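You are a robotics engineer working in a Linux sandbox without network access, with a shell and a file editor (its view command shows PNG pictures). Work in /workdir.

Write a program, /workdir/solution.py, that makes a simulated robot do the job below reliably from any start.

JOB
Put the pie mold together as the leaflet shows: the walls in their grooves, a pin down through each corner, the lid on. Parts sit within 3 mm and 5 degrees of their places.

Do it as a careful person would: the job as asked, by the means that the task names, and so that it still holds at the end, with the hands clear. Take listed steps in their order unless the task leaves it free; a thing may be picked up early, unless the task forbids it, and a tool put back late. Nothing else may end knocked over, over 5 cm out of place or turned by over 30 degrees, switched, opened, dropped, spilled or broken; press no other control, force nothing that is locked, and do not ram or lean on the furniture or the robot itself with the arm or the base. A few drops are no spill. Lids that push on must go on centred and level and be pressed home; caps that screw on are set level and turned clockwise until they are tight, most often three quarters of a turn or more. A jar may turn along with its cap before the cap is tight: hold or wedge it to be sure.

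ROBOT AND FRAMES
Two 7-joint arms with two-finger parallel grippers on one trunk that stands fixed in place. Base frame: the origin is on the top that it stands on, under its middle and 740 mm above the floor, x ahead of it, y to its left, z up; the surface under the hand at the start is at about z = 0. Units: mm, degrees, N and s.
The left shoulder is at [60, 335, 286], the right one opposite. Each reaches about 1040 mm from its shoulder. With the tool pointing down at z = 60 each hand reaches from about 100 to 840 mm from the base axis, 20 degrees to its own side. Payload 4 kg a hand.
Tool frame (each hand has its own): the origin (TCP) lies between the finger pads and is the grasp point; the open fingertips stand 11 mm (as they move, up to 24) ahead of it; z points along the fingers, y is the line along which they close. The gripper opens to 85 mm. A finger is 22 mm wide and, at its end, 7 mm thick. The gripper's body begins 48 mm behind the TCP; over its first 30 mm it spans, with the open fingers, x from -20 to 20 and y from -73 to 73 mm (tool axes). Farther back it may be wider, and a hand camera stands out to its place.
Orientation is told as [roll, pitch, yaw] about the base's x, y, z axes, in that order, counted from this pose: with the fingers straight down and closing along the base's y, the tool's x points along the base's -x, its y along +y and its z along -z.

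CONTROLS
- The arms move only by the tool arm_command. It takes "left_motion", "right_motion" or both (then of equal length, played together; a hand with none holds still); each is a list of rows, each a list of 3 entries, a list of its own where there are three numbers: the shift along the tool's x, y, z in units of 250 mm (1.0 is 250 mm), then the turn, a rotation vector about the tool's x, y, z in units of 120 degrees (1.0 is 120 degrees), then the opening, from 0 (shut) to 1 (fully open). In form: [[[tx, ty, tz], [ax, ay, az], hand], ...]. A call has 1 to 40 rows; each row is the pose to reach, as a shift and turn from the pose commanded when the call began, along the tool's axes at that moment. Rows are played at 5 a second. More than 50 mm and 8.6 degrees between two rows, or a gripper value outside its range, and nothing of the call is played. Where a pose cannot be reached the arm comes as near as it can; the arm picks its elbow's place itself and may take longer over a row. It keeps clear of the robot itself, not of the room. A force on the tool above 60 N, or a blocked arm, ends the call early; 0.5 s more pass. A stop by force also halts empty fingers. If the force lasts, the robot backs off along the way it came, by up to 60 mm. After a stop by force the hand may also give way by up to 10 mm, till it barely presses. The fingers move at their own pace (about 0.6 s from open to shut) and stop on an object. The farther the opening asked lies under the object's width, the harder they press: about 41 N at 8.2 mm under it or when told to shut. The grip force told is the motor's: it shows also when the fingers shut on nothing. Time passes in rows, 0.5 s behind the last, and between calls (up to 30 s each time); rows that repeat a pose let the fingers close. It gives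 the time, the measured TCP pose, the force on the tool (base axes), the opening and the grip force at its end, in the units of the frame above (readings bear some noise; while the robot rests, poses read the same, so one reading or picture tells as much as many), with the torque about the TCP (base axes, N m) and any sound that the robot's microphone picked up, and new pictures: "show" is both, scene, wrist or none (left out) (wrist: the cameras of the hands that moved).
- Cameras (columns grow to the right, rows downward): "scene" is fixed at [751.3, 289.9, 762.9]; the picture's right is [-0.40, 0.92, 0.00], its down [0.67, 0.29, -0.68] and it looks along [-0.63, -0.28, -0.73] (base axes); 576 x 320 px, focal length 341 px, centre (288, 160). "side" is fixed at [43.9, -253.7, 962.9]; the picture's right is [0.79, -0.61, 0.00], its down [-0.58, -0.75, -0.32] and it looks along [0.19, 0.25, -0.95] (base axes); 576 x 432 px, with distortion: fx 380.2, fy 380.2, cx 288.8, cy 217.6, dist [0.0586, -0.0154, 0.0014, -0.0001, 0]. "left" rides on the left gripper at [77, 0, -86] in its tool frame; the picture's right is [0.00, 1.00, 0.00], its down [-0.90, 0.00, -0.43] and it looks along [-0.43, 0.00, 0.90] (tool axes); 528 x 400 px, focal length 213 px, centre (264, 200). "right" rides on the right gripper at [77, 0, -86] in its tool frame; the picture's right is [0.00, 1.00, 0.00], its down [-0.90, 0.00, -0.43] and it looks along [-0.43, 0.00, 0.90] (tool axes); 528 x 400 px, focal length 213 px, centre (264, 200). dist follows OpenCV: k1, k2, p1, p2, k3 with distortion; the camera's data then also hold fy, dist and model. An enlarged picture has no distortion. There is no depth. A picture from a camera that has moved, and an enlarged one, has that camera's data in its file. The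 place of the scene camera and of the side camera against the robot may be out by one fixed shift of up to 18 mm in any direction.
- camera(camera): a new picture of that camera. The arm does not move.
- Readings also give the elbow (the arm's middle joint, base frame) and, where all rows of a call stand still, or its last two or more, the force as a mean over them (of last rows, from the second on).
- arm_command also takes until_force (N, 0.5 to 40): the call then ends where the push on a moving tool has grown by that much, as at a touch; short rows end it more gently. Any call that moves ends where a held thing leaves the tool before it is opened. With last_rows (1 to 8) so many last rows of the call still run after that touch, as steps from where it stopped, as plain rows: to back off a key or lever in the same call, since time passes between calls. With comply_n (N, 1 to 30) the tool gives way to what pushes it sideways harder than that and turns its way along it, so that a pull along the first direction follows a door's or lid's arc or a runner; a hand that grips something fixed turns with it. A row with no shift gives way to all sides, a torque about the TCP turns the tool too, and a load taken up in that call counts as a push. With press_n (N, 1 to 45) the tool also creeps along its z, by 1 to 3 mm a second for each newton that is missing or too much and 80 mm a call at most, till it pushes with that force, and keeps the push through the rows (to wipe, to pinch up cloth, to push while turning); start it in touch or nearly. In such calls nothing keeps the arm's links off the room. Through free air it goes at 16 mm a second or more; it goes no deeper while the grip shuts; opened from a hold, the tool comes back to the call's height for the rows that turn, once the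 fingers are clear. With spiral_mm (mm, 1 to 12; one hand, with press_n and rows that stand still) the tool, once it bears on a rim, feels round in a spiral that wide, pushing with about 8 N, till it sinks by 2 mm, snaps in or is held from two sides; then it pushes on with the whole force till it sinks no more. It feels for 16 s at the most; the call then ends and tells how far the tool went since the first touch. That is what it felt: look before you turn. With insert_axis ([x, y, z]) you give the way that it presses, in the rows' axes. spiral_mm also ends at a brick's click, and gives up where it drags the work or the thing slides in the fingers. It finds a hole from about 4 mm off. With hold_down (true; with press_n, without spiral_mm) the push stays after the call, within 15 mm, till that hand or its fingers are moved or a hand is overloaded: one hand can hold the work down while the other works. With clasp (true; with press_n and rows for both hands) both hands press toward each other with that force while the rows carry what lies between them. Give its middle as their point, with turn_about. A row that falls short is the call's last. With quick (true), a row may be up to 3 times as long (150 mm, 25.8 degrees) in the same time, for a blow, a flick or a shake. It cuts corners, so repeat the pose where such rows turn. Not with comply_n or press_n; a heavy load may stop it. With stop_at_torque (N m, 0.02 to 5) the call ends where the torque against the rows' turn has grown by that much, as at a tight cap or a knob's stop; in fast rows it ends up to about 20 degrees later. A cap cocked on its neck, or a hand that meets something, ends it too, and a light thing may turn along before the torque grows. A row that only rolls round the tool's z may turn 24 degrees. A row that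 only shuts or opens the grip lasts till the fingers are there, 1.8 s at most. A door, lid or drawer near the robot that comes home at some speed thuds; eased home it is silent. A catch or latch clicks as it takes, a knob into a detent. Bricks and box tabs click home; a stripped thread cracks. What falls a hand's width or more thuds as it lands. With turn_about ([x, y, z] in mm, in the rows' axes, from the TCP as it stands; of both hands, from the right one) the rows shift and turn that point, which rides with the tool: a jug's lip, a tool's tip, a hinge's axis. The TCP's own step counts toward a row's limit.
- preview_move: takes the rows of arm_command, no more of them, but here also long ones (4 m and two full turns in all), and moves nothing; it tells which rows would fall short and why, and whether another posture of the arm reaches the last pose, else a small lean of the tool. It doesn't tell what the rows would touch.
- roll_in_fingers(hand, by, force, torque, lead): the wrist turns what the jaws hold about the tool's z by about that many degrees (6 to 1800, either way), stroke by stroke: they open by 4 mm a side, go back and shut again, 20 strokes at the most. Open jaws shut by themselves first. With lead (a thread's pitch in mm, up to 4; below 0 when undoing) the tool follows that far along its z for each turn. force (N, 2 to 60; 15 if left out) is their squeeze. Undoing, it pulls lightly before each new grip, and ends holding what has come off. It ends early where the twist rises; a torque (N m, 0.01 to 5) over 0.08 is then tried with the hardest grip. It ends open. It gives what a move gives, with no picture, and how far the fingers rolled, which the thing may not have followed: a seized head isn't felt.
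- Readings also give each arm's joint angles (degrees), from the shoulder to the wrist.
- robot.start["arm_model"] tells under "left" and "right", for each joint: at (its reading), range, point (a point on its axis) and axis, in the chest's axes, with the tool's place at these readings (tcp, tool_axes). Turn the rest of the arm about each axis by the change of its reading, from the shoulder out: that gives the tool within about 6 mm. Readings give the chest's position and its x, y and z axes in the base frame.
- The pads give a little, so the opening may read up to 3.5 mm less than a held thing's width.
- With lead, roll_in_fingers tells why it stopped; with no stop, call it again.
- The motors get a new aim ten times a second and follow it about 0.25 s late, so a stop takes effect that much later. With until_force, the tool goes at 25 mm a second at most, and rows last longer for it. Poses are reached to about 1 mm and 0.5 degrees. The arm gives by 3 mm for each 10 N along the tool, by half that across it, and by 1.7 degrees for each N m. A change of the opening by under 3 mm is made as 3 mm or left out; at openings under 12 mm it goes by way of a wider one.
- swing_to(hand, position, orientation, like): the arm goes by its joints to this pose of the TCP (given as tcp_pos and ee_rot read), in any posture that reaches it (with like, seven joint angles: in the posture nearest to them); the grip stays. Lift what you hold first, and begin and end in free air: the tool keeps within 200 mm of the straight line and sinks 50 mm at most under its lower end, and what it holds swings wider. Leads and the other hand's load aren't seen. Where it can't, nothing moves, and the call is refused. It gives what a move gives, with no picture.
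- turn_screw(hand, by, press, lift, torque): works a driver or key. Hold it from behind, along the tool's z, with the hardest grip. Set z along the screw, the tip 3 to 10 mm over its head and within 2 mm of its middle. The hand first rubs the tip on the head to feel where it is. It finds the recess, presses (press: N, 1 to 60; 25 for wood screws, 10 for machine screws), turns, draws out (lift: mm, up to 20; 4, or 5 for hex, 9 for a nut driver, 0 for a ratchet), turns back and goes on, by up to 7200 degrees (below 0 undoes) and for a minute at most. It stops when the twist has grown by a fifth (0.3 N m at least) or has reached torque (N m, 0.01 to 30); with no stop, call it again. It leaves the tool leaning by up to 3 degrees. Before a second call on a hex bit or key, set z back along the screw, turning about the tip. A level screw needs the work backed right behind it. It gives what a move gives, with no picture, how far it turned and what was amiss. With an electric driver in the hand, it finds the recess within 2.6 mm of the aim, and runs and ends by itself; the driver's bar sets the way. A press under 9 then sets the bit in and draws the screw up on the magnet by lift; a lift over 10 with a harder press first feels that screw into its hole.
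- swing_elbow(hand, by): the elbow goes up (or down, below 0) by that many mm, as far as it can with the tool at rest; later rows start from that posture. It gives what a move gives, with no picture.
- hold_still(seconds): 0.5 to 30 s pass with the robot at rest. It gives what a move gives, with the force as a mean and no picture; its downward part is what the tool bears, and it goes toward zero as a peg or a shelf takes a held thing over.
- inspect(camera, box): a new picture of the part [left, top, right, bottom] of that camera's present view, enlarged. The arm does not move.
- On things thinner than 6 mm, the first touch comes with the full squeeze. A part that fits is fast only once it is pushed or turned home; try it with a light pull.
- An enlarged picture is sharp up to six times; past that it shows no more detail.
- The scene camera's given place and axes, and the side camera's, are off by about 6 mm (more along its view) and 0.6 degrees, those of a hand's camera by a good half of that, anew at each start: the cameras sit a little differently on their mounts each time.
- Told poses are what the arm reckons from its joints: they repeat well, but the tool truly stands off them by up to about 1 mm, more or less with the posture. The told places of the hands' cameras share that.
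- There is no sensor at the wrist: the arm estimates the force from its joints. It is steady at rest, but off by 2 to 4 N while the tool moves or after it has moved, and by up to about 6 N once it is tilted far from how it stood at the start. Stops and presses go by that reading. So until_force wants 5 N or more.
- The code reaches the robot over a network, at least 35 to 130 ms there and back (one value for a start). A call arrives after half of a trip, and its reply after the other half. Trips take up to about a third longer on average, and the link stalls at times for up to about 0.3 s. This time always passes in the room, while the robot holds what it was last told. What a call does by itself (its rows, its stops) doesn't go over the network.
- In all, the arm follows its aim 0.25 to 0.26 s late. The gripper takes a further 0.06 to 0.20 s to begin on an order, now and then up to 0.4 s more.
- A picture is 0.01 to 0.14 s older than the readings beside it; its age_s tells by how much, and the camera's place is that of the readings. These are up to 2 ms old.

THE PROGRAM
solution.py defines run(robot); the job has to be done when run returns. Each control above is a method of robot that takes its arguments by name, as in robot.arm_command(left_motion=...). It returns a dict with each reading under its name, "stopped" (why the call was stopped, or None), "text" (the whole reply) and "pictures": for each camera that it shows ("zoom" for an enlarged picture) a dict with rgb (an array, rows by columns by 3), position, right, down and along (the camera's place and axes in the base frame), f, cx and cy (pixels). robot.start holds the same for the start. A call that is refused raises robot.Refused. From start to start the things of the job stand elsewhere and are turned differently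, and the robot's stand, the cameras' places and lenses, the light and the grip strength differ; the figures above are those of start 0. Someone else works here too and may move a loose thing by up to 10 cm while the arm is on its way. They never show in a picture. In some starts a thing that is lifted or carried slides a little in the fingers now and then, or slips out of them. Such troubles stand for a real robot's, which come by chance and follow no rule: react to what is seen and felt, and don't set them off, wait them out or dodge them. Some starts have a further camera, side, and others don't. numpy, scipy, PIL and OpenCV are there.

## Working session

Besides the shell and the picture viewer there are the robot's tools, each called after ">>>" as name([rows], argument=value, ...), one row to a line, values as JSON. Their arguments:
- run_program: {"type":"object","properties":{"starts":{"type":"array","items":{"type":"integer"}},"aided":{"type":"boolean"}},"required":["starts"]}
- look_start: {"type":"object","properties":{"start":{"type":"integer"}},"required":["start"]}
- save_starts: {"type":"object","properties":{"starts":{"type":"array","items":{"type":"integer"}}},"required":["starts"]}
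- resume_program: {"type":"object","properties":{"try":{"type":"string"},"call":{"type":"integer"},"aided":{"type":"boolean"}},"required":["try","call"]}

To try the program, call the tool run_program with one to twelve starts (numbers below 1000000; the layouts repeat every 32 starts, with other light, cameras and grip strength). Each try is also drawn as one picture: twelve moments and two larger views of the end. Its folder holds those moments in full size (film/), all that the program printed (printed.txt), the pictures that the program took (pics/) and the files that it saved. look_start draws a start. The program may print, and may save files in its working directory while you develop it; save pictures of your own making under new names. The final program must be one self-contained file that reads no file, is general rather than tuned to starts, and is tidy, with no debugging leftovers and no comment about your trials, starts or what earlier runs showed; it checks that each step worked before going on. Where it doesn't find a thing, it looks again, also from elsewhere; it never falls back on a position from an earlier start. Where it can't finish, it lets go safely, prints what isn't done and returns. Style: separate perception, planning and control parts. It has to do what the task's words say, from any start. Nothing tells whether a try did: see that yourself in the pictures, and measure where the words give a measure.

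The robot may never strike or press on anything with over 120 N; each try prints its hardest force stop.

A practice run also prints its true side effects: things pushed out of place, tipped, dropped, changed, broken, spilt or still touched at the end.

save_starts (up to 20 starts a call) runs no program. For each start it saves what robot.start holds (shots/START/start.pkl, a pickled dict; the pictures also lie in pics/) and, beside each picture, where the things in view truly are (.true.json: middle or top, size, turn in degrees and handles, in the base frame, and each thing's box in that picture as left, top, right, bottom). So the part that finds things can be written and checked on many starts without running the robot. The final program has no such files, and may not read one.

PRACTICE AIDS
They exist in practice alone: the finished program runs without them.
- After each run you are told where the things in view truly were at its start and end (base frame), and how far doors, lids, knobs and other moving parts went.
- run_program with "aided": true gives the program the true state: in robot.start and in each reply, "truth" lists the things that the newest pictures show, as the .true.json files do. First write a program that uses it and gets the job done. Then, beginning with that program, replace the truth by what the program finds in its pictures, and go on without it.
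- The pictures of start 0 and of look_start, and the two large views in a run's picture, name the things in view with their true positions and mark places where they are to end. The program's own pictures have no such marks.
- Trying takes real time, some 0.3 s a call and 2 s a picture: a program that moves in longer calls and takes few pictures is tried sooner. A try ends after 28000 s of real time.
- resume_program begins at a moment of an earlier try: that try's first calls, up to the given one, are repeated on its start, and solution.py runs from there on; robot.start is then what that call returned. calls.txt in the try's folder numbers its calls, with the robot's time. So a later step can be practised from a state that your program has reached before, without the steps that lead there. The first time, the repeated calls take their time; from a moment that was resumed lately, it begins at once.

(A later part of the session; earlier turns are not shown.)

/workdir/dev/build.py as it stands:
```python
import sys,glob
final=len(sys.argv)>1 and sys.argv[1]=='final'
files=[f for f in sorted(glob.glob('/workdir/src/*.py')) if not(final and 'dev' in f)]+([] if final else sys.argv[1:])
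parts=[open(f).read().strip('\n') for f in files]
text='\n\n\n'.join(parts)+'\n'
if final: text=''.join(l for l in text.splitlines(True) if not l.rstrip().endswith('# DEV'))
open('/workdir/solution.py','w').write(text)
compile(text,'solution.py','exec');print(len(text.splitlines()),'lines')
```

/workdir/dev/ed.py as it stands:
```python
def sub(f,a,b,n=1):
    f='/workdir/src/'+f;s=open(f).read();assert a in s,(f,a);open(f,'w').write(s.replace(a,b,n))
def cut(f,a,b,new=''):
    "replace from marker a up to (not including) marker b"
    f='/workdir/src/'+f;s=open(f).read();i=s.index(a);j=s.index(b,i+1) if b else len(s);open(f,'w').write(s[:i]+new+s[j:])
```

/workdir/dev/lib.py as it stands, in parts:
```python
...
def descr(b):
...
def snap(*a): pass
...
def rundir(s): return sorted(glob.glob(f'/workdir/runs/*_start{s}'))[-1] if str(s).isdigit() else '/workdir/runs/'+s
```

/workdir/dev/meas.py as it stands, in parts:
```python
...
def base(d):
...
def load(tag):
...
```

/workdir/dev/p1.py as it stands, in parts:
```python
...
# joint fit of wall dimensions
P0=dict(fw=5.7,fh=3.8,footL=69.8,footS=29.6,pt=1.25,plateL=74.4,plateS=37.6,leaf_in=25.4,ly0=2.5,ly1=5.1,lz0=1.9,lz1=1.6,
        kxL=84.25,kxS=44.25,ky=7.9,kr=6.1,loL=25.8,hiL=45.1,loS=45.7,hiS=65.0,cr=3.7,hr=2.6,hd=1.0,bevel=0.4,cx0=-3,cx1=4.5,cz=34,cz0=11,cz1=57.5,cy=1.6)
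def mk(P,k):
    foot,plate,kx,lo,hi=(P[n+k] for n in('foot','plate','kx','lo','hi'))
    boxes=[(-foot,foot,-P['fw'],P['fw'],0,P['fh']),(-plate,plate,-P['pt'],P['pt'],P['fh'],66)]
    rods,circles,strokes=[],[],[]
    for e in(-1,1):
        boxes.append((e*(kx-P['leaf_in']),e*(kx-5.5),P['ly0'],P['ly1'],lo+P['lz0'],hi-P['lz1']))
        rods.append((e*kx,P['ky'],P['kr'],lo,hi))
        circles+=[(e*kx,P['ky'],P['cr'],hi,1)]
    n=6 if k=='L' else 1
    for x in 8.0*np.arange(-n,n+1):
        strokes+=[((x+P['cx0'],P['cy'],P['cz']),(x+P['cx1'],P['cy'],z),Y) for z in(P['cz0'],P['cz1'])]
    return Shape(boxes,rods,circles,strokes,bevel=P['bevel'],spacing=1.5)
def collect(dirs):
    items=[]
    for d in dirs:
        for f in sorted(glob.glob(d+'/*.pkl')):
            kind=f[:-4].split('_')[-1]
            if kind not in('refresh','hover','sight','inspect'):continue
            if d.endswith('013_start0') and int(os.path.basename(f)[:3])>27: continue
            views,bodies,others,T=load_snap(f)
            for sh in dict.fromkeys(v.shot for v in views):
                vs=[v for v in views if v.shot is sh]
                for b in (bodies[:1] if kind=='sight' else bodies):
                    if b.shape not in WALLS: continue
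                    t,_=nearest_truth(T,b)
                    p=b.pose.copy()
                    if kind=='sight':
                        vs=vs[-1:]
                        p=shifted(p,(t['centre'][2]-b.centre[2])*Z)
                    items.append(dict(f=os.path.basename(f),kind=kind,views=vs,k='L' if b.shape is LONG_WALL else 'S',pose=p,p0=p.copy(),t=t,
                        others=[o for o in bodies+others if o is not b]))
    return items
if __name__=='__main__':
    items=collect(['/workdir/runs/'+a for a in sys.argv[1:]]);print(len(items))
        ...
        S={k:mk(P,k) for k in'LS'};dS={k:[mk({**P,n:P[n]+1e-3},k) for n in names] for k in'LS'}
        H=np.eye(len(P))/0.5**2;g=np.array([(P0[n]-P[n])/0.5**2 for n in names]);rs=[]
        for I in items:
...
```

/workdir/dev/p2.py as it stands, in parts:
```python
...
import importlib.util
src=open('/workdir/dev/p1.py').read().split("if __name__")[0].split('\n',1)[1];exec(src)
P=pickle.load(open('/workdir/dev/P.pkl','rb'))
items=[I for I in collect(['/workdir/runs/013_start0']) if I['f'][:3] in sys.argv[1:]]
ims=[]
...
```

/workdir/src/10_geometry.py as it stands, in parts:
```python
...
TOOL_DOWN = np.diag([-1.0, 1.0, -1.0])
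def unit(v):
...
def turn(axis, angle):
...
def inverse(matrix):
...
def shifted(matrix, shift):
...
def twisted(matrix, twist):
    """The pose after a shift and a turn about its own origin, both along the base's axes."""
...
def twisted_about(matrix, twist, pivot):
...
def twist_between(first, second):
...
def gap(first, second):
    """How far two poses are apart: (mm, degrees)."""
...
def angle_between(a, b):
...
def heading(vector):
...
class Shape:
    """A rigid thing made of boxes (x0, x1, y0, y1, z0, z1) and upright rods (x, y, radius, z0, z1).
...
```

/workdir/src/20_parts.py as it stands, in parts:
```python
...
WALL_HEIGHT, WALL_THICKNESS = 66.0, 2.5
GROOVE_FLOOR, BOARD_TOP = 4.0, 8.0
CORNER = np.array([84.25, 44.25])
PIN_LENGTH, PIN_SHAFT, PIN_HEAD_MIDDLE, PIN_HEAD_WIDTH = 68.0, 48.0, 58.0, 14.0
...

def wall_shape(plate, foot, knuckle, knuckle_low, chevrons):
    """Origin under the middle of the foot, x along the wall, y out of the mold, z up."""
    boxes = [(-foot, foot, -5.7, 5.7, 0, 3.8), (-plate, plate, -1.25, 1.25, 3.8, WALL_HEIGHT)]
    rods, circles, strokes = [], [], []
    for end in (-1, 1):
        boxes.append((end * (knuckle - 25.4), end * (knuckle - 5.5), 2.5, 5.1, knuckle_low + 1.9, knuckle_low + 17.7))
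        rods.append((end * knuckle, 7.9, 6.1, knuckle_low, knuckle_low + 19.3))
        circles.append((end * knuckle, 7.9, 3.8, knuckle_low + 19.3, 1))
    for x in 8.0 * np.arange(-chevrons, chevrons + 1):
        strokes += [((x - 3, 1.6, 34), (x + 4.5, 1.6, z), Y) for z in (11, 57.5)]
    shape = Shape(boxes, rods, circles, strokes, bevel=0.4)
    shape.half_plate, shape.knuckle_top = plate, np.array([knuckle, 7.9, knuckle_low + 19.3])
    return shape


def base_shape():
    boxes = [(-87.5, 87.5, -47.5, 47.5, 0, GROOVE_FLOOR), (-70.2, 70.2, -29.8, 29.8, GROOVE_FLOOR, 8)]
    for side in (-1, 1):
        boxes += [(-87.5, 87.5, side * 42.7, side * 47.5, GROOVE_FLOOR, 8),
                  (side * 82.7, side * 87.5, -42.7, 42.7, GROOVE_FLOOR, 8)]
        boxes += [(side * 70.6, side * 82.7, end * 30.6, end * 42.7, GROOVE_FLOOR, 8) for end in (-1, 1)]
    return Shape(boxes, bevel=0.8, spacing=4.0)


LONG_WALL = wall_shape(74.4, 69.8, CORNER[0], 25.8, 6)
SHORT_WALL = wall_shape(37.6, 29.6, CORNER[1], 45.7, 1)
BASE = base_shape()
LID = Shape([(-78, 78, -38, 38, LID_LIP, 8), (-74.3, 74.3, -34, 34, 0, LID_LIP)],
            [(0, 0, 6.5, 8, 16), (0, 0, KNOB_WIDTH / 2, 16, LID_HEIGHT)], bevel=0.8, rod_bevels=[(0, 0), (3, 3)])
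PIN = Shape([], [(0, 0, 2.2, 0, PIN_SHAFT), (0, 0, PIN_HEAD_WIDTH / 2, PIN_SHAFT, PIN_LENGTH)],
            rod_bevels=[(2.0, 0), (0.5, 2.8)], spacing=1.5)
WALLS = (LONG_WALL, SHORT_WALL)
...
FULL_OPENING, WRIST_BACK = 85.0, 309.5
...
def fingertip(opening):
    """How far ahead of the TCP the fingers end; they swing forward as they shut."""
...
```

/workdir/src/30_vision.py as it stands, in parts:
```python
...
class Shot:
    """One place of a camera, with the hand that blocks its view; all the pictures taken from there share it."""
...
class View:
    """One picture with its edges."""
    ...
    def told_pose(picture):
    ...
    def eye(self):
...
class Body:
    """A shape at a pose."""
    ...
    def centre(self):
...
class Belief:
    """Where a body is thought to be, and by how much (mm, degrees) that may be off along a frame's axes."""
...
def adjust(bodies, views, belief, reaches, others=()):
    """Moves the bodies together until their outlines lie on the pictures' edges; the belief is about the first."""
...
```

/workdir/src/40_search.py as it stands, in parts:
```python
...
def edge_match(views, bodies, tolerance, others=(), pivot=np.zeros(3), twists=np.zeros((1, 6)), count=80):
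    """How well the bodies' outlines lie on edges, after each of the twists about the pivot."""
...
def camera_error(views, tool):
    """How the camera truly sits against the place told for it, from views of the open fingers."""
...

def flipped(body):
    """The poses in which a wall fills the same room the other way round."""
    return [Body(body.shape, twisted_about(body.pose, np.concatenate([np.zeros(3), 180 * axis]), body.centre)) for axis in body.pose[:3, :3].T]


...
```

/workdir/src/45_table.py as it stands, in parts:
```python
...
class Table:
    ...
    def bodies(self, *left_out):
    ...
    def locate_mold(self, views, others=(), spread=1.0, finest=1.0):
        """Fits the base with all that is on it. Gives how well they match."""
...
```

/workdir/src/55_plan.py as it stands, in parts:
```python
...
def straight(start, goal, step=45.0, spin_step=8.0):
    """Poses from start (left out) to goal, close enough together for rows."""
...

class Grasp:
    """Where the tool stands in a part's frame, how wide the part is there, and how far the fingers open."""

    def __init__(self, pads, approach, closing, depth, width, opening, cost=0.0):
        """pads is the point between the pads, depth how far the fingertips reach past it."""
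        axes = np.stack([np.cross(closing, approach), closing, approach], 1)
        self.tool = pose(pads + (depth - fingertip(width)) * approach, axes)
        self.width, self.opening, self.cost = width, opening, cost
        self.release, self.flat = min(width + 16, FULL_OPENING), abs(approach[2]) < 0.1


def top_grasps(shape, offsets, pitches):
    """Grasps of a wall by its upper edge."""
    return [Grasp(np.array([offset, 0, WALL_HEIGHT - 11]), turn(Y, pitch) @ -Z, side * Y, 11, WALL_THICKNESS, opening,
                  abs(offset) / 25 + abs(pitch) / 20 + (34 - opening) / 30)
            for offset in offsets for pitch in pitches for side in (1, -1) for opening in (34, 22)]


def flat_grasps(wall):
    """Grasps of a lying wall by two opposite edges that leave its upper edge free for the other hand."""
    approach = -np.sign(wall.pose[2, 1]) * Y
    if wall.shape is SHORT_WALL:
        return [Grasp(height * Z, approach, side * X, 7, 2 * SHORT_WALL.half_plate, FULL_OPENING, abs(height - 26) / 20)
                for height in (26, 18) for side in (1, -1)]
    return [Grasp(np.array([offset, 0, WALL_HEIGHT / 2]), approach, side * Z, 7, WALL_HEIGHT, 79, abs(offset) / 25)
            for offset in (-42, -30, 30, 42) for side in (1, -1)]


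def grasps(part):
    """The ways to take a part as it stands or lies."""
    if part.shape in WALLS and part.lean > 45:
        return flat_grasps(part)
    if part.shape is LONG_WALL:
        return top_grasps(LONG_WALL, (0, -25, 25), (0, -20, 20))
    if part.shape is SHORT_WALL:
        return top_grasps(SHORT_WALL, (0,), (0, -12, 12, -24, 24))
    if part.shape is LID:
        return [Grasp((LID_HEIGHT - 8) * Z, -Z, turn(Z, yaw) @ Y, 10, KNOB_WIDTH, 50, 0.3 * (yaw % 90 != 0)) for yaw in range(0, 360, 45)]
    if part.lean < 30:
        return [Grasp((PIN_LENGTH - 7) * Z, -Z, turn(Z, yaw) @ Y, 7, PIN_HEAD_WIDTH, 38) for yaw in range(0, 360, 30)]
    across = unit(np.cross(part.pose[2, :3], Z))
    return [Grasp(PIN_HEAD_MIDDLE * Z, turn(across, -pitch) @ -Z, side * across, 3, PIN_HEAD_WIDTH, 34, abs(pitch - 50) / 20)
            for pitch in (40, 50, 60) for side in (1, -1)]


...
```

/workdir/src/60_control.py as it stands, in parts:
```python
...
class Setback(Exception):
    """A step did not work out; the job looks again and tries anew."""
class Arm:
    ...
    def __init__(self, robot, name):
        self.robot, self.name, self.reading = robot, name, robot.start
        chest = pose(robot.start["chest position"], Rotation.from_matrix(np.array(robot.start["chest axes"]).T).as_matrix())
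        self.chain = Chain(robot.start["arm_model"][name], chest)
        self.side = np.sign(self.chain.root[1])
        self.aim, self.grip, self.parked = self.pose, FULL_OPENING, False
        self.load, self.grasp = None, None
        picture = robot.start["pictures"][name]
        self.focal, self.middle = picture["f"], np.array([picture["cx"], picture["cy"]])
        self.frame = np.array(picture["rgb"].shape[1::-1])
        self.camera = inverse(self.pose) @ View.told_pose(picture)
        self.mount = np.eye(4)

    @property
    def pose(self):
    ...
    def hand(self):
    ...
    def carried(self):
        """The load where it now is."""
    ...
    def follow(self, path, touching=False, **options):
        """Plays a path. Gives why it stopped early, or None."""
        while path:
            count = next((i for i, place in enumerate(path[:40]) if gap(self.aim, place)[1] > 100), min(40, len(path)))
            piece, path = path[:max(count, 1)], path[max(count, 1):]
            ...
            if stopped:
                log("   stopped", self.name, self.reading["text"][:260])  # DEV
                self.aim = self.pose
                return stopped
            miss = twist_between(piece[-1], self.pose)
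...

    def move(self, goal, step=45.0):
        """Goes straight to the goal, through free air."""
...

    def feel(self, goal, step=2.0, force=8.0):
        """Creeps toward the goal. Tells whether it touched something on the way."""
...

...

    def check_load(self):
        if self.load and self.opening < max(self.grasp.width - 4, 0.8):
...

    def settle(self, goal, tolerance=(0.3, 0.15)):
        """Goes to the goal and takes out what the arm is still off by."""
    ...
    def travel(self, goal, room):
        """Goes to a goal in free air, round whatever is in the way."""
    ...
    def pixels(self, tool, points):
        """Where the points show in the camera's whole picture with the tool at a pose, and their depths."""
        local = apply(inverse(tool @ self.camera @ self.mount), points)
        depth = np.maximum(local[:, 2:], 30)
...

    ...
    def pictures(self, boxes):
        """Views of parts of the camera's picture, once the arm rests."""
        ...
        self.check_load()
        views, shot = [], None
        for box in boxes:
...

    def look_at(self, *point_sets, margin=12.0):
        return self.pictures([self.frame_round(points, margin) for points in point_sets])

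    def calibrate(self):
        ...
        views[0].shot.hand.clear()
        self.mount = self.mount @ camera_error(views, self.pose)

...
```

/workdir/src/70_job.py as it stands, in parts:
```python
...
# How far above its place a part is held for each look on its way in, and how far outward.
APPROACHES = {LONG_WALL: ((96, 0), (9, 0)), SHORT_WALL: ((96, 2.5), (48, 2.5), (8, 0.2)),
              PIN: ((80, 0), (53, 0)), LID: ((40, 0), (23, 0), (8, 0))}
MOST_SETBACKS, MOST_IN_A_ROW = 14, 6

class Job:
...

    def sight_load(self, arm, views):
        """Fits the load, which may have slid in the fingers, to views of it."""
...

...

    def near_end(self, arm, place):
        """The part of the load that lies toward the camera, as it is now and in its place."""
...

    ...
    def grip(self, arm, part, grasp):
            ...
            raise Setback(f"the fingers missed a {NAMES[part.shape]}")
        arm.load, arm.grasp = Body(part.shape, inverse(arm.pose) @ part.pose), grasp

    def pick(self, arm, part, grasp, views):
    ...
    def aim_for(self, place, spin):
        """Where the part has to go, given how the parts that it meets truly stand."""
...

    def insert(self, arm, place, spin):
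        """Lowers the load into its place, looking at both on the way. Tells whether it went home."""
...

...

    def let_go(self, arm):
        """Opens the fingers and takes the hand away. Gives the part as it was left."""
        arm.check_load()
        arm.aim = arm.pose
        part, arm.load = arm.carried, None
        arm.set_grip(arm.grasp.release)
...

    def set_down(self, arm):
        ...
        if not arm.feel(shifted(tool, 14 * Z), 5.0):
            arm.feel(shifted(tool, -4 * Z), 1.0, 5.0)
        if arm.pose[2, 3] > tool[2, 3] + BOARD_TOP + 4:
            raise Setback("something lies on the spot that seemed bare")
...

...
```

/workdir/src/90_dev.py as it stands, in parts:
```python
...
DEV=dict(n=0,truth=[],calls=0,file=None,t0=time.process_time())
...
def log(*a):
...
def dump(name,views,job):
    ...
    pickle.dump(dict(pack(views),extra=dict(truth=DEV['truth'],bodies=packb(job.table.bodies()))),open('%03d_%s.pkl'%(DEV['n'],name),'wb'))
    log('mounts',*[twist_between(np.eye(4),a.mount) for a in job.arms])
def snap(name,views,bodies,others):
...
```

View /workdir/dev/m.png

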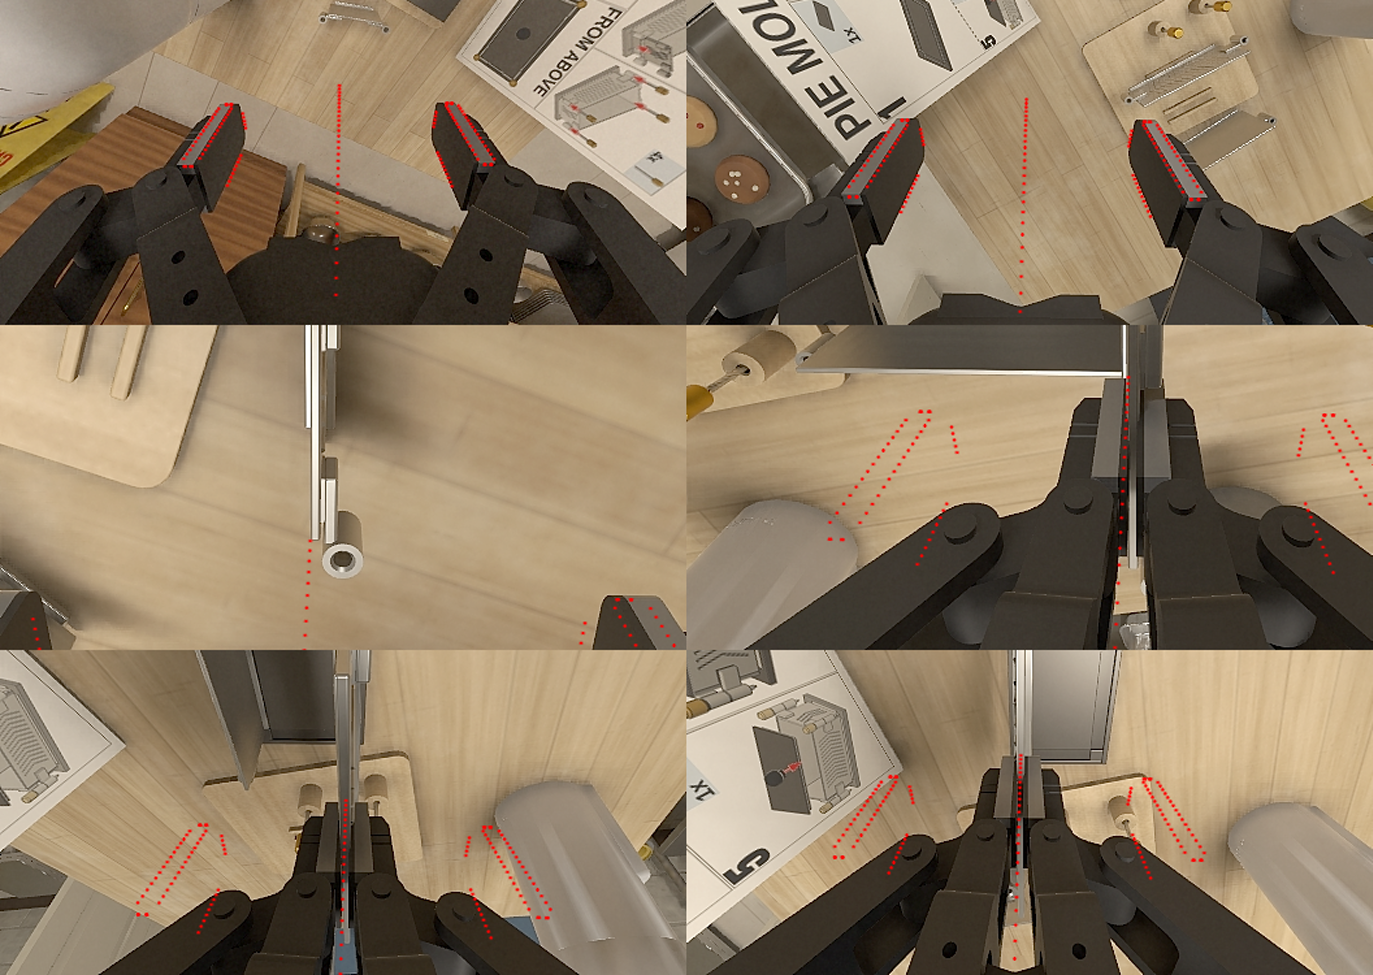

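```bash
cd /workdir && cat > dev/p4.py <<'E'
exec(open('/workdir/dev/lib.py').read())
d=rundir(0);ref=None
for f in sorted(glob.glob(d+'/*.pkl'))[:27]:
    D=pickle.load(open(f,'rb'))
    for s in D['shots'][(4 if 'survey' in f else 0):]:
        tool=s['hand'][0][0];rel=inverse(tool)@s['told']
        if ref is None: ref=rel
        tw=twist_between(ref,rel)
        print(os.path.basename(f)[:10],'tool',tool[:3,3].round(),'yaw %4.0f'%heading(-tool[:3,0]),'lean %2.0f'%angle_between(tool[:3,2],-Z),'| in tool',tw,'| in base',tool[:3,:3]@tw[:3],tool[:3,:3]@tw[3:])
E
python dev/p4.py; cat runs/013_start0/pics/000_left.json
```

```text
001_survey tool [465. 175. 327.] yaw   60 lean 15 | in tool [0. 0. 0. 0. 0. 0.] | in base [0. 0. 0.] [0. 0. 0.]
001_survey tool [401. 446. 344.] yaw  120 lean  0 | in tool [ 0.51  0.83 -0.09 -0.01 -0.04 -0.03] | in base [-0.46 -0.86  0.08] [0.03 0.03 0.03]
001_survey tool [204. 414. 327.] yaw  120 lean 15 | in tool [ 0.63  0.67  0.37 -0.04 -0.11  0.04] | in base [-0.23 -0.94 -0.19] [ 0.08  0.08 -0.05]
001_survey tool [227. 196. 344.] yaw   60 lean  0 | in tool [ 0.02 -0.08  0.09  0.04 -0.02 -0.01] | in base [ 0.06 -0.06 -0.09] [-0.   -0.05  0.01]
002_refres tool [310. 412. 192.] yaw   90 lean 15 | in tool [ 0.42  0.15 -0.14  0.04 -0.03 -0.04] | in base [-0.15 -0.44  0.03] [ 0.03 -0.05  0.03]
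002_refres tool [237. 471. 191.] yaw -120 lean 15 | in tool [-0.72  1.42  0.26  0.01 -0.07 -0.01] | in base [ 0.85 -1.38 -0.07] [-0.05  0.04  0.01]
003_hover. tool [300. 433. 162.] yaw -173 lean  0 | in tool [-0.16  1.27 -0.12 -0.01 -0.12 -0.06] | in base [-0.01 -1.28  0.12] [-0.02  0.12  0.06]
004_sight. tool [289.  82. 170.] yaw   76 lean  0 | in tool [-0.04  0.    0.12  0.01  0.01 -0.04] | in base [ 0.01  0.04 -0.12] [-0.01 -0.01  0.04]
005_sight. tool [291.  82.  83.] yaw   76 lean  2 | in tool [-0.23  0.19 -0.07  0.08 -0.02  0.03] | in base [-0.13  0.27  0.07] [ 0.   -0.08 -0.03]
006_sight. tool [292.  83. 170.] yaw   76 lean  2 | in tool [ 0.11  0.23 -0.06 -0.02 -0.01  0.02] | in base [-0.24 -0.05  0.06] [ 0.01  0.02 -0.02]
007_sight. tool [290.  84.  84.] yaw   77 lean  3 | in tool [ 0.17  0.1   0.18  0.01  0.   -0.03] | in base [-0.14 -0.15 -0.17] [-0.   -0.01  0.03]
008_sight. tool [289.  83. 172.] yaw   77 lean  4 | in tool [ 0.15  0.12  0.1  -0.02 -0.01 -0.02] | in base [-0.15 -0.12 -0.09] [0.02 0.01 0.02]
009_sight. tool [289.  82.  86.] yaw   77 lean  5 | in tool [ 0.16  0.18 -0.08  0.03 -0.08  0.05] | in base [-0.21 -0.11  0.09] [ 0.07 -0.05 -0.05]
010_inspec tool [251. 113. 176.] yaw    0 lean 15 | in tool [-4.02 -2.79  0.28  0.06  0.5   0.1 ] | in base [ 3.96 -2.79  0.77] [-0.03  0.5  -0.12]
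010_inspec tool [305.  83. 176.] yaw  120 lean 15 | in tool [ 0.53  0.53 -0.32  0.01 -0.07 -0.01] | in base [-0.16 -0.78  0.17] [0.06 0.03 0.  ]
011_refres tool [246. 339. 200.] yaw -120 lean 15 | in tool [-1.06  1.51  0.01 -0.04 -0.12 -0.07] | in base [ 0.79 -1.65  0.27] [-0.11  0.05  0.08]
011_refres tool [245. 264. 199.] yaw  120 lean 15 | in tool [ 0.16  0.64 -0.28 -0.04 -0.02 -0.02] | in base [-0.44 -0.52  0.23] [-0.    0.04  0.03]
012_hover. tool [333. 308. 164.] yaw  180 lean 20 | in tool [-0.03  1.59 -0.16 -0.05 -0.06  0.01] | in base [ 0.03 -1.59  0.17] [-0.05  0.06  0.01]
013_sight. tool [216.  95. 166.] yaw   77 lean 20 | in tool [ 0.11  0.13 -0.23 -0.02 -0.08 -0.03] | in base [-0.17 -0.15  0.18] [ 0.08 -0.01  0.03]
014_sight. tool [216.  98.  80.] yaw   77 lean 20 | in tool [ 0.4   0.42 -0.29  0.02 -0.07 -0.01] | in base [-0.52 -0.37  0.13] [ 0.06 -0.04 -0.  ]
015_inspec tool [230. 119. 182.] yaw   -0 lean 15 | in tool [-5.43 -2.04 -0.08  0.17  0.74 -0.08] | in base [ 5.22 -2.04  1.48] [-0.18  0.74  0.04]
015_inspec tool [250.  53. 182.] yaw  150 lean 15 | in tool [ 0.25  1.06 -0.06  0.01 -0.1  -0.03] | in base [-0.31 -1.05 -0.01] [0.06 0.08 0.03]
016_refres tool [ 169. -177.  151.] yaw  180 lean 15 | in tool [-0.08  1.45  0.07 -0.01 -0.11 -0.02] | in base [-0.06 -1.45 -0.09] [-0.02  0.11  0.01]
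016_refres tool [ 360. -280.  167.] yaw   90 lean  0 | in tool [ 0.18  0.03  0.14 -0.03  0.02 -0.  ] | in base [-0.03 -0.18 -0.14] [-0.02  0.03  0.  ]
017_hover. tool [ 264. -288.  164.] yaw -160 lean  0 | in tool [-0.15  1.82 -0.05  0.01 -0.09 -0.03] | in base [ 0.49 -1.76  0.06] [-0.02  0.09  0.03]
018_sight. tool [237.  16. 168.] yaw  167 lean  1 | in tool [ 0.15  1.37  0.15  0.03 -0.07 -0.06] | in base [-0.16 -1.37 -0.16] [0.05 0.06 0.06]
019_sight. tool [236.  18. 119.] yaw  166 lean  1 | in tool [ 0.22  1.25 -0.08 -0.06 -0.09 -0.02] | in base [-0.07 -1.27  0.06] [-0.04  0.1   0.03]
020_sight. tool [236.  20.  81.] yaw  167 lean  1 | in tool [ 0.15  1.44 -0.1  -0.04 -0.05  0.03] | in base [-0.18 -1.44  0.08] [-0.02  0.06 -0.03]
021_sight. tool [236.  18. 169.] yaw  166 lean  1 | in tool [ 0.05  1.05 -0.22 -0.08 -0.06 -0.05] | in base [-0.2  -1.04  0.21] [-0.07  0.07  0.05]
022_sight. tool [236.  19. 122.] yaw  166 lean  1 | in tool [ 0.31  1.19  0.03 -0.06 -0.06 -0.02] | in base [ 0.02 -1.23 -0.04] [-0.04  0.07  0.02]
023_sight. tool [235.  21.  82.] yaw  166 lean  1 | in tool [ 0.27  1.42 -0.04 -0.01 -0.13  0.02] | in base [-0.07 -1.44  0.02] [ 0.02  0.13 -0.02]
024_sight. tool [234.  20. 172.] yaw  165 lean  1 | in tool [ 0.07  1.12  0.2   0.01 -0.09 -0.02] | in base [-0.21 -1.1  -0.22] [0.03 0.09 0.02]
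025_sight. tool [234.  21. 125.] yaw  165 lean  1 | in tool [ 0.1   1.23  0.31 -0.07 -0.11 -0.01] | in base [-0.22 -1.22 -0.32] [-0.04  0.12  0.01]
026_sight. tool [234.  23.  85.] yaw  165 lean  1 | in tool [-0.04  1.31  0.07  0.   -0.05 -0.02] | in base [-0.37 -1.26 -0.09] [0.02 0.05 0.03]
027_inspec tool [256. 137. 182.] yaw  -30 lean 15 | in tool [ -3.93   3.36 -12.26   0.01   0.74   0.04] | in base [ 2.22  2.59 12.86] [ 0.37  0.64 -0.04]
027_inspec tool [237.   9. 183.] yaw -180 lean 15 | in tool [ -0.66  -0.68 -11.7   -0.58  -0.21   0.48] | in base [ 2.41  0.73 11.47] [-0.69  0.2  -0.32]
{"position": [356.4, 154.6, 406.3], "right": [0.0002, 1.0, -0.0006], "down": [0.9029, 0.0, 0.4299], "along": [0.4299, -0.0006, -0.9029], "f": 213.1, "cx": 264.0, "cy": 200.0, "age_s": 0.056}
```

```bash
cd /workdir && python - <<'E'
s=open('dev/p1.py').read()
s=s.replace("P['fh'],66)]","P['fh'],P['H'])]").replace("P0=dict(","P0=dict(H=66.,")
s=s.replace("H=np.eye(len(P))/0.5**2;g=np.array([(P0[n]-P[n])/0.5**2 for n in names])","sg=np.array([0.01 if n in('kxL','kxS') else 0.5 for n in names]);H=np.diag(sg**-2.);g=np.array([(P0[n]-P[n]) for n in names])/sg**2")
s=s.replace("            for sh in dict.fromkeys(v.shot for v in views):\n","""            for sh in dict.fromkeys(v.shot for v in views):
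                if d.endswith('013_start0') and kind!='inspect':
                    J=json.load(open(d+'/pics/000_left.json'));rel=inverse(pose((432.7,155.4,320.5),TOOL_DOWN))@View.told_pose(J)@twisted(np.eye(4),np.array([2.44,-2.19,7.12,0.06,-0.22,-0.36]))
                    new=sh.hand[0].pose@rel
                    if sh is views[-1].shot:
                        for b in bodies+others: b.pose=new@inverse(sh.pose)@b.pose
                    sh.pose=new
""")
open('dev/p1.py','w').write(s)
E
python dev/p1.py 013_start0 | tail -19
```

```text
11 0.766
H 65.46(0.15) fw 5.10(0.02) fh 2.81(0.10) footL 69.68(0.07) footS 29.67(0.12) pt 1.28(0.01) plateL 74.09(0.04) plateS 37.74(0.06) leaf_in 25.67(0.05) ly0 2.99(0.03) ly1 5.98(0.03) lz0 1.94(0.15) lz1 2.18(0.09) kxL 84.25(0.01) kxS 44.25(0.01) ky 7.97(0.02) kr 5.95(0.01) loL 25.50(0.12) hiL 45.51(0.12) loS 46.19(0.17) hiS 65.72(0.16) cr 3.68(0.02) hr 2.60(0.50) hd 1.00(0.50) bevel 0.45(0.06) cx0 -3.36(0.06) cx1 4.32(0.13) cz 33.31(0.20) cz0 10.80(0.39) cz1 57.37(0.41) cy 1.18(0.05)
004_sight.pkl L [-0.57 -0.81 -0.04] lean 0.7 t0 y at pads -0.02 roll 0.07 yaw -0.11
005_sight.pkl L [-0.33 -1.18  0.05] lean 0.5 t1 y at pads 0.07 roll 0.34 yaw -0.08
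006_sight.pkl L [ 0.19 -0.06 -0.13] lean 1.0 t1 y at pads 0.00 roll 0.06 yaw -0.12
007_sight.pkl L [ 0.15 -0.37  0.07] lean 0.1 t0 y at pads -0.09 roll 0.82 yaw -0.13
008_sight.pkl L [-0.35 -0.73 -0.13] lean 1.1 t1 y at pads 0.12 roll 0.41 yaw -0.12
009_sight.pkl L [ 0.04 -1.06 -0.21] lean 2.3 t2 y at pads -0.22 roll -1.12 yaw 0.05
013_sight.pkl L [-0.76 -1.09  0.15] lean 0.1 t0 y at pads -0.02 roll 0.05 yaw -0.01
014_sight.pkl L [-0.56 -0.72 -0.08] lean 0.3 t0 y at pads 0.07 roll -0.30 yaw 0.15
018_sight.pkl S [ 0.9  -0.69  0.17] lean 0.4 t1 y at pads 0.10 roll -0.13 yaw 0.03
019_sight.pkl S [ 0.37 -0.42 -0.1 ] lean 1.0 t1 y at pads 0.19 roll -0.11 yaw 0.22
020_sight.pkl S [ 0.05 -0.42  0.13] lean 0.9 t1 y at pads 0.08 roll -0.25 yaw -0.02
021_sight.pkl S [ 1.07 -0.91 -0.04] lean 0.5 t0 y at pads 0.19 roll -0.13 yaw 0.21
022_sight.pkl S [ 0.48 -0.19  0.18] lean 0.5 t1 y at pads 0.12 roll -0.18 yaw 0.08
023_sight.pkl S [ 0.52 -0.37  0.21] lean 1.2 t0 y at pads 0.18 roll -1.44 yaw 0.07
024_sight.pkl S [ 0.09 -0.59  0.13] lean 0.5 t1 y at pads -0.00 roll -0.44 yaw -0.08
025_sight.pkl S [ 0.21 -0.5   0.31] lean 0.3 t1 y at pads 0.02 roll -0.28 yaw -0.09
026_sight.pkl S [ 0.26 -1.13  0.31] lean 0.8 t1 y at pads 0.34 roll -1.28 yaw 0.26
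```

```bash
cd /workdir && python - <<'E'
exec(open('/workdir/dev/ed.py').read())
cut('20_parts.py','def wall_shape','def base_shape','''def wall_shape(plate, foot, knuckle, knuckle_low, chevrons):
    """Origin under the middle of the foot, x along the wall, y out of the mold, z up."""
    knuckle_high = knuckle_low + 19.8
    boxes = [(-foot, foot, -5.2, 5.2, 0, 3.1), (-plate, plate, -1.27, 1.27, 3.1, WALL_HEIGHT - 0.25)]
    rods, circles, strokes = [], [], []
    for end in (-1, 1):
        boxes.append((end * (knuckle - 25.7), end * (knuckle - 5.5), 3, 6, knuckle_low + 1.9, knuckle_high - 2.2))
        rods.append((end * knuckle, 8, 5.95, knuckle_low, knuckle_high))
        circles.append((end * knuckle, 8, 3.7, knuckle_high, 1))
    for x in 8.0 * np.arange(-chevrons, chevrons + 1):
        strokes += [((x - 3.4, 1.6, 33.8), (x + 4.4, 1.6, z), Y) for z in (11, 57.5)]
    shape = Shape(boxes, rods, circles, strokes, bevel=0.45)
    shape.half_plate, shape.knuckle_top = plate, np.array([knuckle, 8, knuckle_high])
    return shape


''')
sub('20_parts.py','wall_shape(74.4, 69.8, CORNER[0], 25.8, 6)','wall_shape(74.1, 69.7, CORNER[0], 26.0, 6)')
sub('20_parts.py','wall_shape(37.6, 29.6, CORNER[1], 45.7, 1)','wall_shape(37.7, 29.7, CORNER[1], 46.2, 1)')
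sub('60_control.py','''        self.mount = np.eye(4)
''','')
sub('60_control.py','tool @ self.camera @ self.mount','tool @ self.camera')
cut('60_control.py','        views, shot = [], None','    def look_at','''        shot = Shot(self.pose @ self.camera, [self.hand])
        return [View(self.robot.inspect(camera=self.name, box=[int(round(edge)) for edge in box])["pictures"]["zoom"], shot)
                for box in boxes]

''')
sub('60_control.py','self.mount = self.mount @ camera_error(views, self.pose)','self.camera = self.camera @ camera_error(views, self.pose)')
sub('60_control.py','self.reading["text"][:260])','stopped, self.pose[:3, 3], self.force)')
sub('90_dev.py',"twist_between(np.eye(4),a.mount)","a.camera[:3,3]")
E
cat > dev/p5.py <<'E'
exec(open('/workdir/dev/lib.py').read())
exec(open('/workdir/dev/p1.py').read().split("if __name__")[0].split('\n',1)[1])
items=[I for I in collect(['/workdir/runs/013_start0']) if I['kind']=='sight']
def in_plane(p):
    "wall pose in the tool frame, put on the pads' plane"
    y=Y*np.sign(p[1,1]);z=unit(p[:3,2]*[1,0,1]);q=pose(p[:3,3],np.stack([np.cross(y,z),y,z],1));q[1,3]=0;return q
for I in items:
    shape=LONG_WALL if I['k']=='L' else SHORT_WALL;v=I['views'];tool=v[0].shot.hand[0].pose
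    out=[]
    for up in (0,4,9):
        p=tool@in_plane(inverse(tool)@shifted(I['pose'],up*Z));pads=tool@pose(13*Z)
        fits=[]
        for slide in (0,5,10,15):
            b=Body(shape,shifted(p,-slide*Z));bel=Belief(b.pose,(4,0.25,10,0.3,5,0.2),pads)
            adjust([b],v,bel,[2,1.5,1,.7,.5,.4,.3,.3,.3,.3,.25,.25],I['others']);b.match=edge_match(v,[b],0.3,I['others'],count=300)[0];fits.append(b)
        b=max(fits,key=lambda b:b.match);out.append('%s l%.1f %.2f'%((b.centre-I['t']['centre']).round(1),b.lean,b.match))
    print(I['f'][:3],I['k'],'t%d'%I['t']['tilt'],*out,np.round([f.centre[2]-I['t']['centre'][2] for f in fits],1))
E
python dev/p5.py
```

```text
004 L t0 [-0.5 -0.7  0.2] l0.7 0.45 [-0.7 -1.2 -2.8] l1.9 0.46 [-0.7 -1.2 -2.8] l1.9 0.46 [ 1.   0.7  0.5 -2.8]
005 L t1 [-0.3 -1.1  0.2] l0.6 0.47 [-0.3 -1.1  0.4] l0.6 0.47 [-0.2 -1.1  0.3] l0.6 0.47 [ 0.8  0.3 -0.1 -0.5]
006 L t1 [ 0.2 -0.2 -1.7] l1.2 0.47 [ 0.2 -0.3 -2. ] l1.2 0.47 [ 0.2 -0.2 -1.3] l1.1 0.47 [ 0.4 -0.1 -1.3 -2.1]
007 L t0 [ 0.2 -0.3  0.3] l0.4 0.48 [ 0.2 -0.2  0.7] l0.5 0.48 [ 0.3 -0.3  0.2] l0.4 0.49 [ 1.3  0.7  0.2 -0.7]
008 L t1 [-0.3 -0.9 -1.9] l1.1 0.46 [-0.3 -0.8 -0.9] l1.2 0.46 [-0.3 -0.9 -1.4] l1.2 0.46 [ 0.4 -1.4 -2.3 -2.7]
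009 L t2 [-0.1 -0.9  0.2] l2.0 0.44 [-0.1 -1.  -0.2] l2.1 0.44 [-0.1 -0.9  0.3] l2.0 0.45 [ 2.1  0.7  0.3 -0.4]
013 L t0 [-0.8 -1.1  0.5] l0.2 0.52 [-0.8 -1.1  0.4] l0.3 0.52 [-0.8 -1.1  0.6] l0.2 0.52 [1.1 0.9 0.7 0.6]
014 L t0 [-0.4 -0.8  0.6] l0.4 0.51 [-0.4 -0.8  0.3] l0.3 0.51 [-0.4 -0.8  1.8] l1.0 0.51 [1.8 0.7 0.4 0.3]
018 S t1 [ 1.  -0.7  0.7] l0.6 0.52 [ 1.  -0.7  0.7] l0.6 0.52 [ 1.  -0.7  0.7] l0.6 0.52 [0.9 0.8 0.7 0.6]
019 S t1 [ 0.2 -0.2 -0.6] l1.0 0.55 [ 0.2 -0.3 -0.7] l1.0 0.56 [ 0.2 -0.3 -0.7] l1.0 0.56 [-0.3 -0.4 -0.5 -0.7]
020 S t1 [ 0.1 -0.4  0.5] l1.0 0.50 [ 0.1 -0.4  0.4] l1.0 0.50 [ 0.1 -0.4  0.5] l1.1 0.50 [ 1.2  0.5  0.4 -4.5]
021 S t0 [ 1.  -0.7 -0.1] l0.6 0.56 [ 1.  -0.7 -0. ] l0.6 0.56 [ 1.  -0.8 -0.1] l0.6 0.56 [ 0.1 -0.1 -0.2 -0.3]
022 S t1 [ 0.5 -0.1  0.5] l0.7 0.54 [ 0.5 -0.1  0.5] l0.7 0.54 [ 0.4 -0.1  1. ] l1.1 0.55 [ 1.   0.6  0.5 -2.2]
023 S t0 [0.9 0.2 0.5] l0.8 0.51 [0.9 0.3 0.7] l0.8 0.51 [1.  0.3 1.1] l0.9 0.50 [ 1.1  0.5  0.3 -4.4]
024 S t1 [ 0.1 -0.6 -0.2] l0.7 0.54 [ 0.2 -0.6 -0.1] l0.7 0.54 [ 0.2 -0.6 -0.2] l0.7 0.54 [ 0.2  0.  -0.2 -0.6]
025 S t1 [ 0.5 -0.6  0.1] l0.7 0.56 [ 0.5 -0.6  0.2] l0.7 0.56 [ 0.5 -0.6  0.4] l0.7 0.56 [ 0.9  0.4  0.2 -1.1]
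026 S t1 [ 0.7 -0.6  0.2] l1.2 0.52 [ 0.6 -0.6  0. ] l1.2 0.52 [ 0.7 -0.6  0.2] l1.2 0.52 [ 2.   0.2 -0.  -4.7]
```

```bash
cd /workdir && python - <<'E'
exec(open('/workdir/dev/ed.py').read())
# ---- perception of the load
sub('40_search.py','def flipped(body):','''def fit_load(load, pads, views, others, steady=False):
    """The load where views show it in the fingers. Unless it is known to be steady, it may have slid down in them."""
    spin = 3.0 if load.shape is LID else 0.2

    def fit(slide, spreads):
        body = Body(load.shape, shifted(load.pose, -slide * Z))
        adjust([body], views, Belief(body.pose, spreads, pads), [*np.geomspace(2, 0.3, 8), 0.3, 0.25, 0.25], others)
        body.match = edge_match(views, [body], 0.35, others, count=300)[0]
        return body

    held = fit(0, (2, 0.25, 0.3 if steady else 0.7, 0.3, 0.3 if steady else 0.6, spin))
    slid = [] if steady else [fit(slide, (4, 0.25, 10, 0.3, 3, spin)) for slide in (0, 5, 10, 15)]
    best = max([held, *slid], key=lambda body: body.match)
    shift, swivel = np.linalg.norm(best.centre - held.centre), gap(best.pose, held.pose)[1]
    log("   load held %.2f" % held.match, "slid", [("%.2f" % b.match, "%.1f" % (b.centre - load.centre)[2]) for b in slid])  # DEV
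    return best if shift > 2.5 or swivel > 2 or best.match > held.match + 0.04 else held


def flipped(body):''')
# ---- grasps
cut('55_plan.py','class Grasp:','def flat_grasps','''class Grasp:
    """Where the tool stands in a part's frame, how wide the part is there, and how far the fingers open."""

    def __init__(self, pads, approach, closing, depth, width, opening, cost=0.0):
        """pads is the point between the pads, depth how far the fingertips reach past it."""
        axes = np.stack([np.cross(closing, approach), closing, approach], 1)
        self.tool, self.pads = pose(pads + (depth - fingertip(width)) * approach, axes), pose((fingertip(width) - depth) * Z)
        self.width, self.opening, self.cost = width, opening, cost
        self.release, self.flat = min(width + 16, FULL_OPENING), abs(approach[2]) < 0.1

    def clamped(self, load):
        """A load's pose in the tool's frame once the pads have centred it and, unless it is round, lined it up."""
        planned = inverse(self.tool)
        twist = twist_between(self.pads, load.pose @ self.tool @ self.pads) * [1, 0, 1, 0, 1, load.shape is LID]
        return twisted_about(planned, twist, self.pads[:3, 3])


def top_grasps(shape, offsets, pitches):
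    """Grasps of a wall by its upper edge."""
    return [Grasp(np.array([offset, 0, WALL_HEIGHT - 14]), turn(Y, pitch) @ -Z, side * Y, 15, WALL_THICKNESS, opening,
                  abs(offset) / 25 + abs(pitch) / 20 + (34 - opening) / 30)
            for offset in offsets for pitch in pitches for side in (1, -1) for opening in (34, 22)]


''')
sub('55_plan.py','(0, -12, 12, -24, 24)','(0, -11, 11, -20, 20)')
sub('55_plan.py','Grasp((PIN_LENGTH - 7) * Z, -Z, turn(Z, yaw) @ Y, 7, PIN_HEAD_WIDTH, 38)','Grasp((PIN_LENGTH - 9) * Z, -Z, turn(Z, yaw) @ Y, 8, PIN_HEAD_WIDTH, 38)')
# ---- control
cut('60_control.py','    def feel(self','    def check_load','''    def feel(self, goal, step=2.0, force=10.0):
        """Creeps toward the goal. Tells whether something holds the tool back; a second, slower touch confirms it."""
        way, touched = unit(goal[:3, 3] - self.pose[:3, 3]), False
        while not touched and self.follow(straight(self.aim, goal, step), touching=True, until_force=force):
            touched = self.follow(straight(self.aim, goal, 1.0)[:10], touching=True, until_force=force)
        log("   feel", bool(touched), twist_between(goal, self.pose)[:3].round(1), self.force)  # DEV
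        self.check_load()
        return bool(touched) or (goal - self.pose)[:3, 3] @ way > 1.5

    def wiggle(self, middle, radius):
        """Circles outward and back in round a pose, level with the table."""
        radii = radius * np.interp(np.arange(28), (0, 10, 20, 27), (0.2, 1, 1, 0))
        self.follow([shifted(middle, size * turn(Z, 45 * i)[:, 0]) for i, size in enumerate(radii)], touching=True)
        log("   wiggle", twist_between(middle, self.pose)[:3].round(1), self.force)  # DEV

    def ease_down(self, goal, step=2.0, press=0.0):
        """Lowers the load to the goal, shaking it past edges that it catches on. Gives how far above it it stays."""
        def above():
            return self.pose[2, 3] - goal[2, 3]

        for radius in (0, 1.3, 2.2):
            if radius:
                self.wiggle(shifted(goal, max(above() - 2, 0) * Z), radius)
            self.feel(shifted(goal, -press * Z), step, 8.0)
            if above() < 1:
                break
        return above()

''')
cut('70_job.py','    def sight_load','    def near_end','''    def sight_load(self, arm, views, steady=False):
        """Notes how the load sits in the fingers; gives it where it is."""
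        arm.load.pose = arm.grasp.clamped(arm.load)
        load = fit_load(arm.carried, arm.pose @ arm.grasp.pads, views, self.table.bodies(), steady)
        arm.load.pose = inverse(arm.pose) @ load.pose
        log("   load", descr(load), twist_between(arm.grasp.pads, arm.load.pose @ arm.grasp.tool @ arm.grasp.pads).round(1))  # DEV
        return load

    def sight(self, arm, place, spread=0.4, steady=False):
        """Sees the load and the mold in the same pictures."""
        views = arm.look_at(np.vstack([arm.carried.corners, self.table.base.corners]), self.near_end(arm, place))
        load = self.sight_load(arm, views, steady)
        match = self.table.locate_mold(views, [load], spread, 0.6)
        log("   mold %.2f" % match, descr(self.table.base), "rel", twist_between(place.pose, inverse(self.table.base.pose) @ load.pose).round(2))  # DEV
        snap("sight", views, [load, *self.table.mold], self.table.bodies())  # DEV
        if match < 0.3:
            raise Setback("the mold is not where it was")

''')
sub('70_job.py','''        arm.load, arm.grasp = Body(part.shape, inverse(arm.pose) @ part.pose), grasp
''','''        arm.load, arm.grasp = Body(part.shape, grasp.clamped(Body(part.shape, inverse(arm.pose) @ part.pose))), grasp
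''')
cut('70_job.py','    def insert(self','    def let_go','''    def stand_on_rim(self, arm, tool):
        """Stands a wall beside its groove, which levels it in the fingers and tells how high it is held."""
        arm.feel(shifted(tool, -12 * Z), 1.5, 14.0)
        goal, wall = tool @ arm.load.pose, arm.carried.pose
        pitch = goal[:3, 1] * (twist_between(wall, goal)[3:] @ goal[:3, 1])
        wall = twisted_about(wall, np.concatenate([np.zeros(3), pitch]), (arm.pose @ arm.grasp.pads)[:3, 3])
        rise = goal[2, 3] - wall[2, 3]
        log("   rim: pitch %.1f rise %.1f" % (pitch @ goal[:3, 1], rise))  # DEV
        if not -9 < rise < 4:
            return False
        arm.load.pose = inverse(arm.pose) @ shifted(wall, rise * Z)
        arm.aim = arm.pose
        arm.move(shifted(arm.aim, 3 * Z))
        return True

    def insert(self, arm, place, spin):
        """Lowers the load into its place, looking at both on the way. Tells whether it went home."""
        def tool(height, outward=0.0):
            return self.aim_for(place, spin) @ pose((0, outward, height)) @ inverse(arm.load.pose)

        heights, outward = APPROACHES[place.shape]
        self.travel(arm, tool(heights[0], outward))
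        self.sight(arm, place, 1.0)
        for height, lower in zip(heights, heights[1:]):
            arm.settle(tool(height, outward))
            if arm.ease_down(tool(lower, outward), 4.0) > 2:
                return False
            self.sight(arm, place)
        arm.settle(tool(heights[-1], outward))
        if place.shape in WALLS:
            rim = BOARD_TOP - GROOVE_FLOOR
            if not self.stand_on_rim(arm, tool(rim, outward)):
                return False
            arm.settle(tool(rim + 3))
            self.sight(arm, place, steady=True)
            arm.settle(tool(rim + 2.5))
        left = arm.ease_down(tool(0), 2.0 if place.shape is PIN else 1.0, press=3.5)
        log("   left %.1f" % left)  # DEV
        return left < (12 if place.shape is PIN else 2)

''')
cut('70_job.py','APPROACHES =','MOST_SETBACKS','''APPROACHES = {LONG_WALL: ((96, 20), -12.0), SHORT_WALL: ((96, 54, 16), 3.2), PIN: ((80, 58), 0.0), LID: ((45, 26, 12), 0.0)}
''')
sub('70_job.py','''            arm.feel(shifted(tool, -4 * Z), 1.0, 5.0)''','''            arm.feel(shifted(tool, -5 * Z), 1.0, 8.0)
            arm.aim = arm.pose''')
sub('70_job.py','''        arm.aim = arm.pose
        if arm.pose[2, 3] > tool''','''        if arm.pose[2, 3] > tool''') if False else None
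E
grep -n "def set_down" -A16 src/70_job.py | tail -8; python dev/build.py
```

```text
277-        arm.settle(shifted(tool, CRUISE * Z), (1, 0.4))
278-        if not arm.feel(shifted(tool, 14 * Z), 5.0):
279-            arm.feel(shifted(tool, -5 * Z), 1.0, 8.0)
280-            arm.aim = arm.pose
281-        if arm.pose[2, 3] > tool[2, 3] + BOARD_TOP + 4:
282-            raise Setback("something lies on the spot that seemed bare")
283-        self.table.loose.append(self.let_go(arm))
284-
1967 lines
```

>>> run_program(starts=[0], aided=true)

```text
start 0: the program ran to its end; ended at 1148 s after 847 calls; force stops 0; side effects: none; picture: runs/014_start0/film.png
truly, at the start (base frame, mm): pie mold base middle [257.0, 92.0, 4.0], turned -104.0 degrees; long mold wall middle [295.0, 304.0, 41.0], turned 0.0 degrees; short mold wall middle [264.0, -289.0, 33.0], turned 20.0 degrees; long mold wall middle [298.0, 438.0, 33.0], turned -173.0 degrees; short mold wall middle [131.0, -201.0, 33.0], turned 62.0 degrees; corner pin middle [226.0, 241.0, 42.0], turned -90.0 degrees; corner pin middle [291.0, 241.0, 42.0], turned -90.0 degrees; corner pin middle [211.0, -79.0, 42.0], turned -90.0 degrees; corner pin middle [276.0, -79.0, 42.0], turned -90.0 degrees; pie mold lid middle [357.0, -155.0, 24.0], turned -90.0 degrees; leaflet middle [540.0, -57.0, 133.0], turned -87.0 degrees; mold parts board middle [295.0, -150.0, 17.0], turned -90.0 degrees; mold parts board middle [295.0, 310.0, 17.0], turned -90.0 degrees; sweet bun middle [857.0, 109.0, 286.0]
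truly, at the end (base frame, mm): pie mold base middle [257.0, 91.0, 4.0], turned -104.0 degrees; long mold wall middle [217.0, 101.0, 37.0], turned -104.0 degrees; short mold wall middle [237.0, -14.0, 11.0], turned -9.0 degrees; long mold wall middle [296.0, 83.0, 37.0], turned 76.0 degrees; short mold wall middle [275.0, 170.0, 37.0], turned 167.0 degrees; corner pin middle [226.0, 241.0, 42.0], turned -90.0 degrees; corner pin middle [291.0, 241.0, 42.0], turned -90.0 degrees; corner pin middle [269.0, -39.0, 10.0], turned -33.0 degrees; corner pin middle [347.0, 199.0, 9.0], turned 22.0 degrees; pie mold lid middle [358.0, -155.0, 24.0], turned -90.0 degrees; mold parts board middle [295.0, 310.0, 17.0], turned -90.0 degrees; mold parts board middle [296.0, -150.0, 17.0], turned -90.0 degrees; leaflet middle [540.0, -57.0, 133.0], turned -87.0 degrees
setback: a corner pin does not go in
a corner pin does not sit in its place
setback: a corner pin is not where it was
a corner pin does not sit in its place
setback: no corner pin is in reach
a short wall does not sit in its place
setback: no short wall is in reach
setback: no short wall is in reach
setback: no short wall is in reach
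not in place: short wall, corner pin, corner pin, corner pin, corner pin, lid
```

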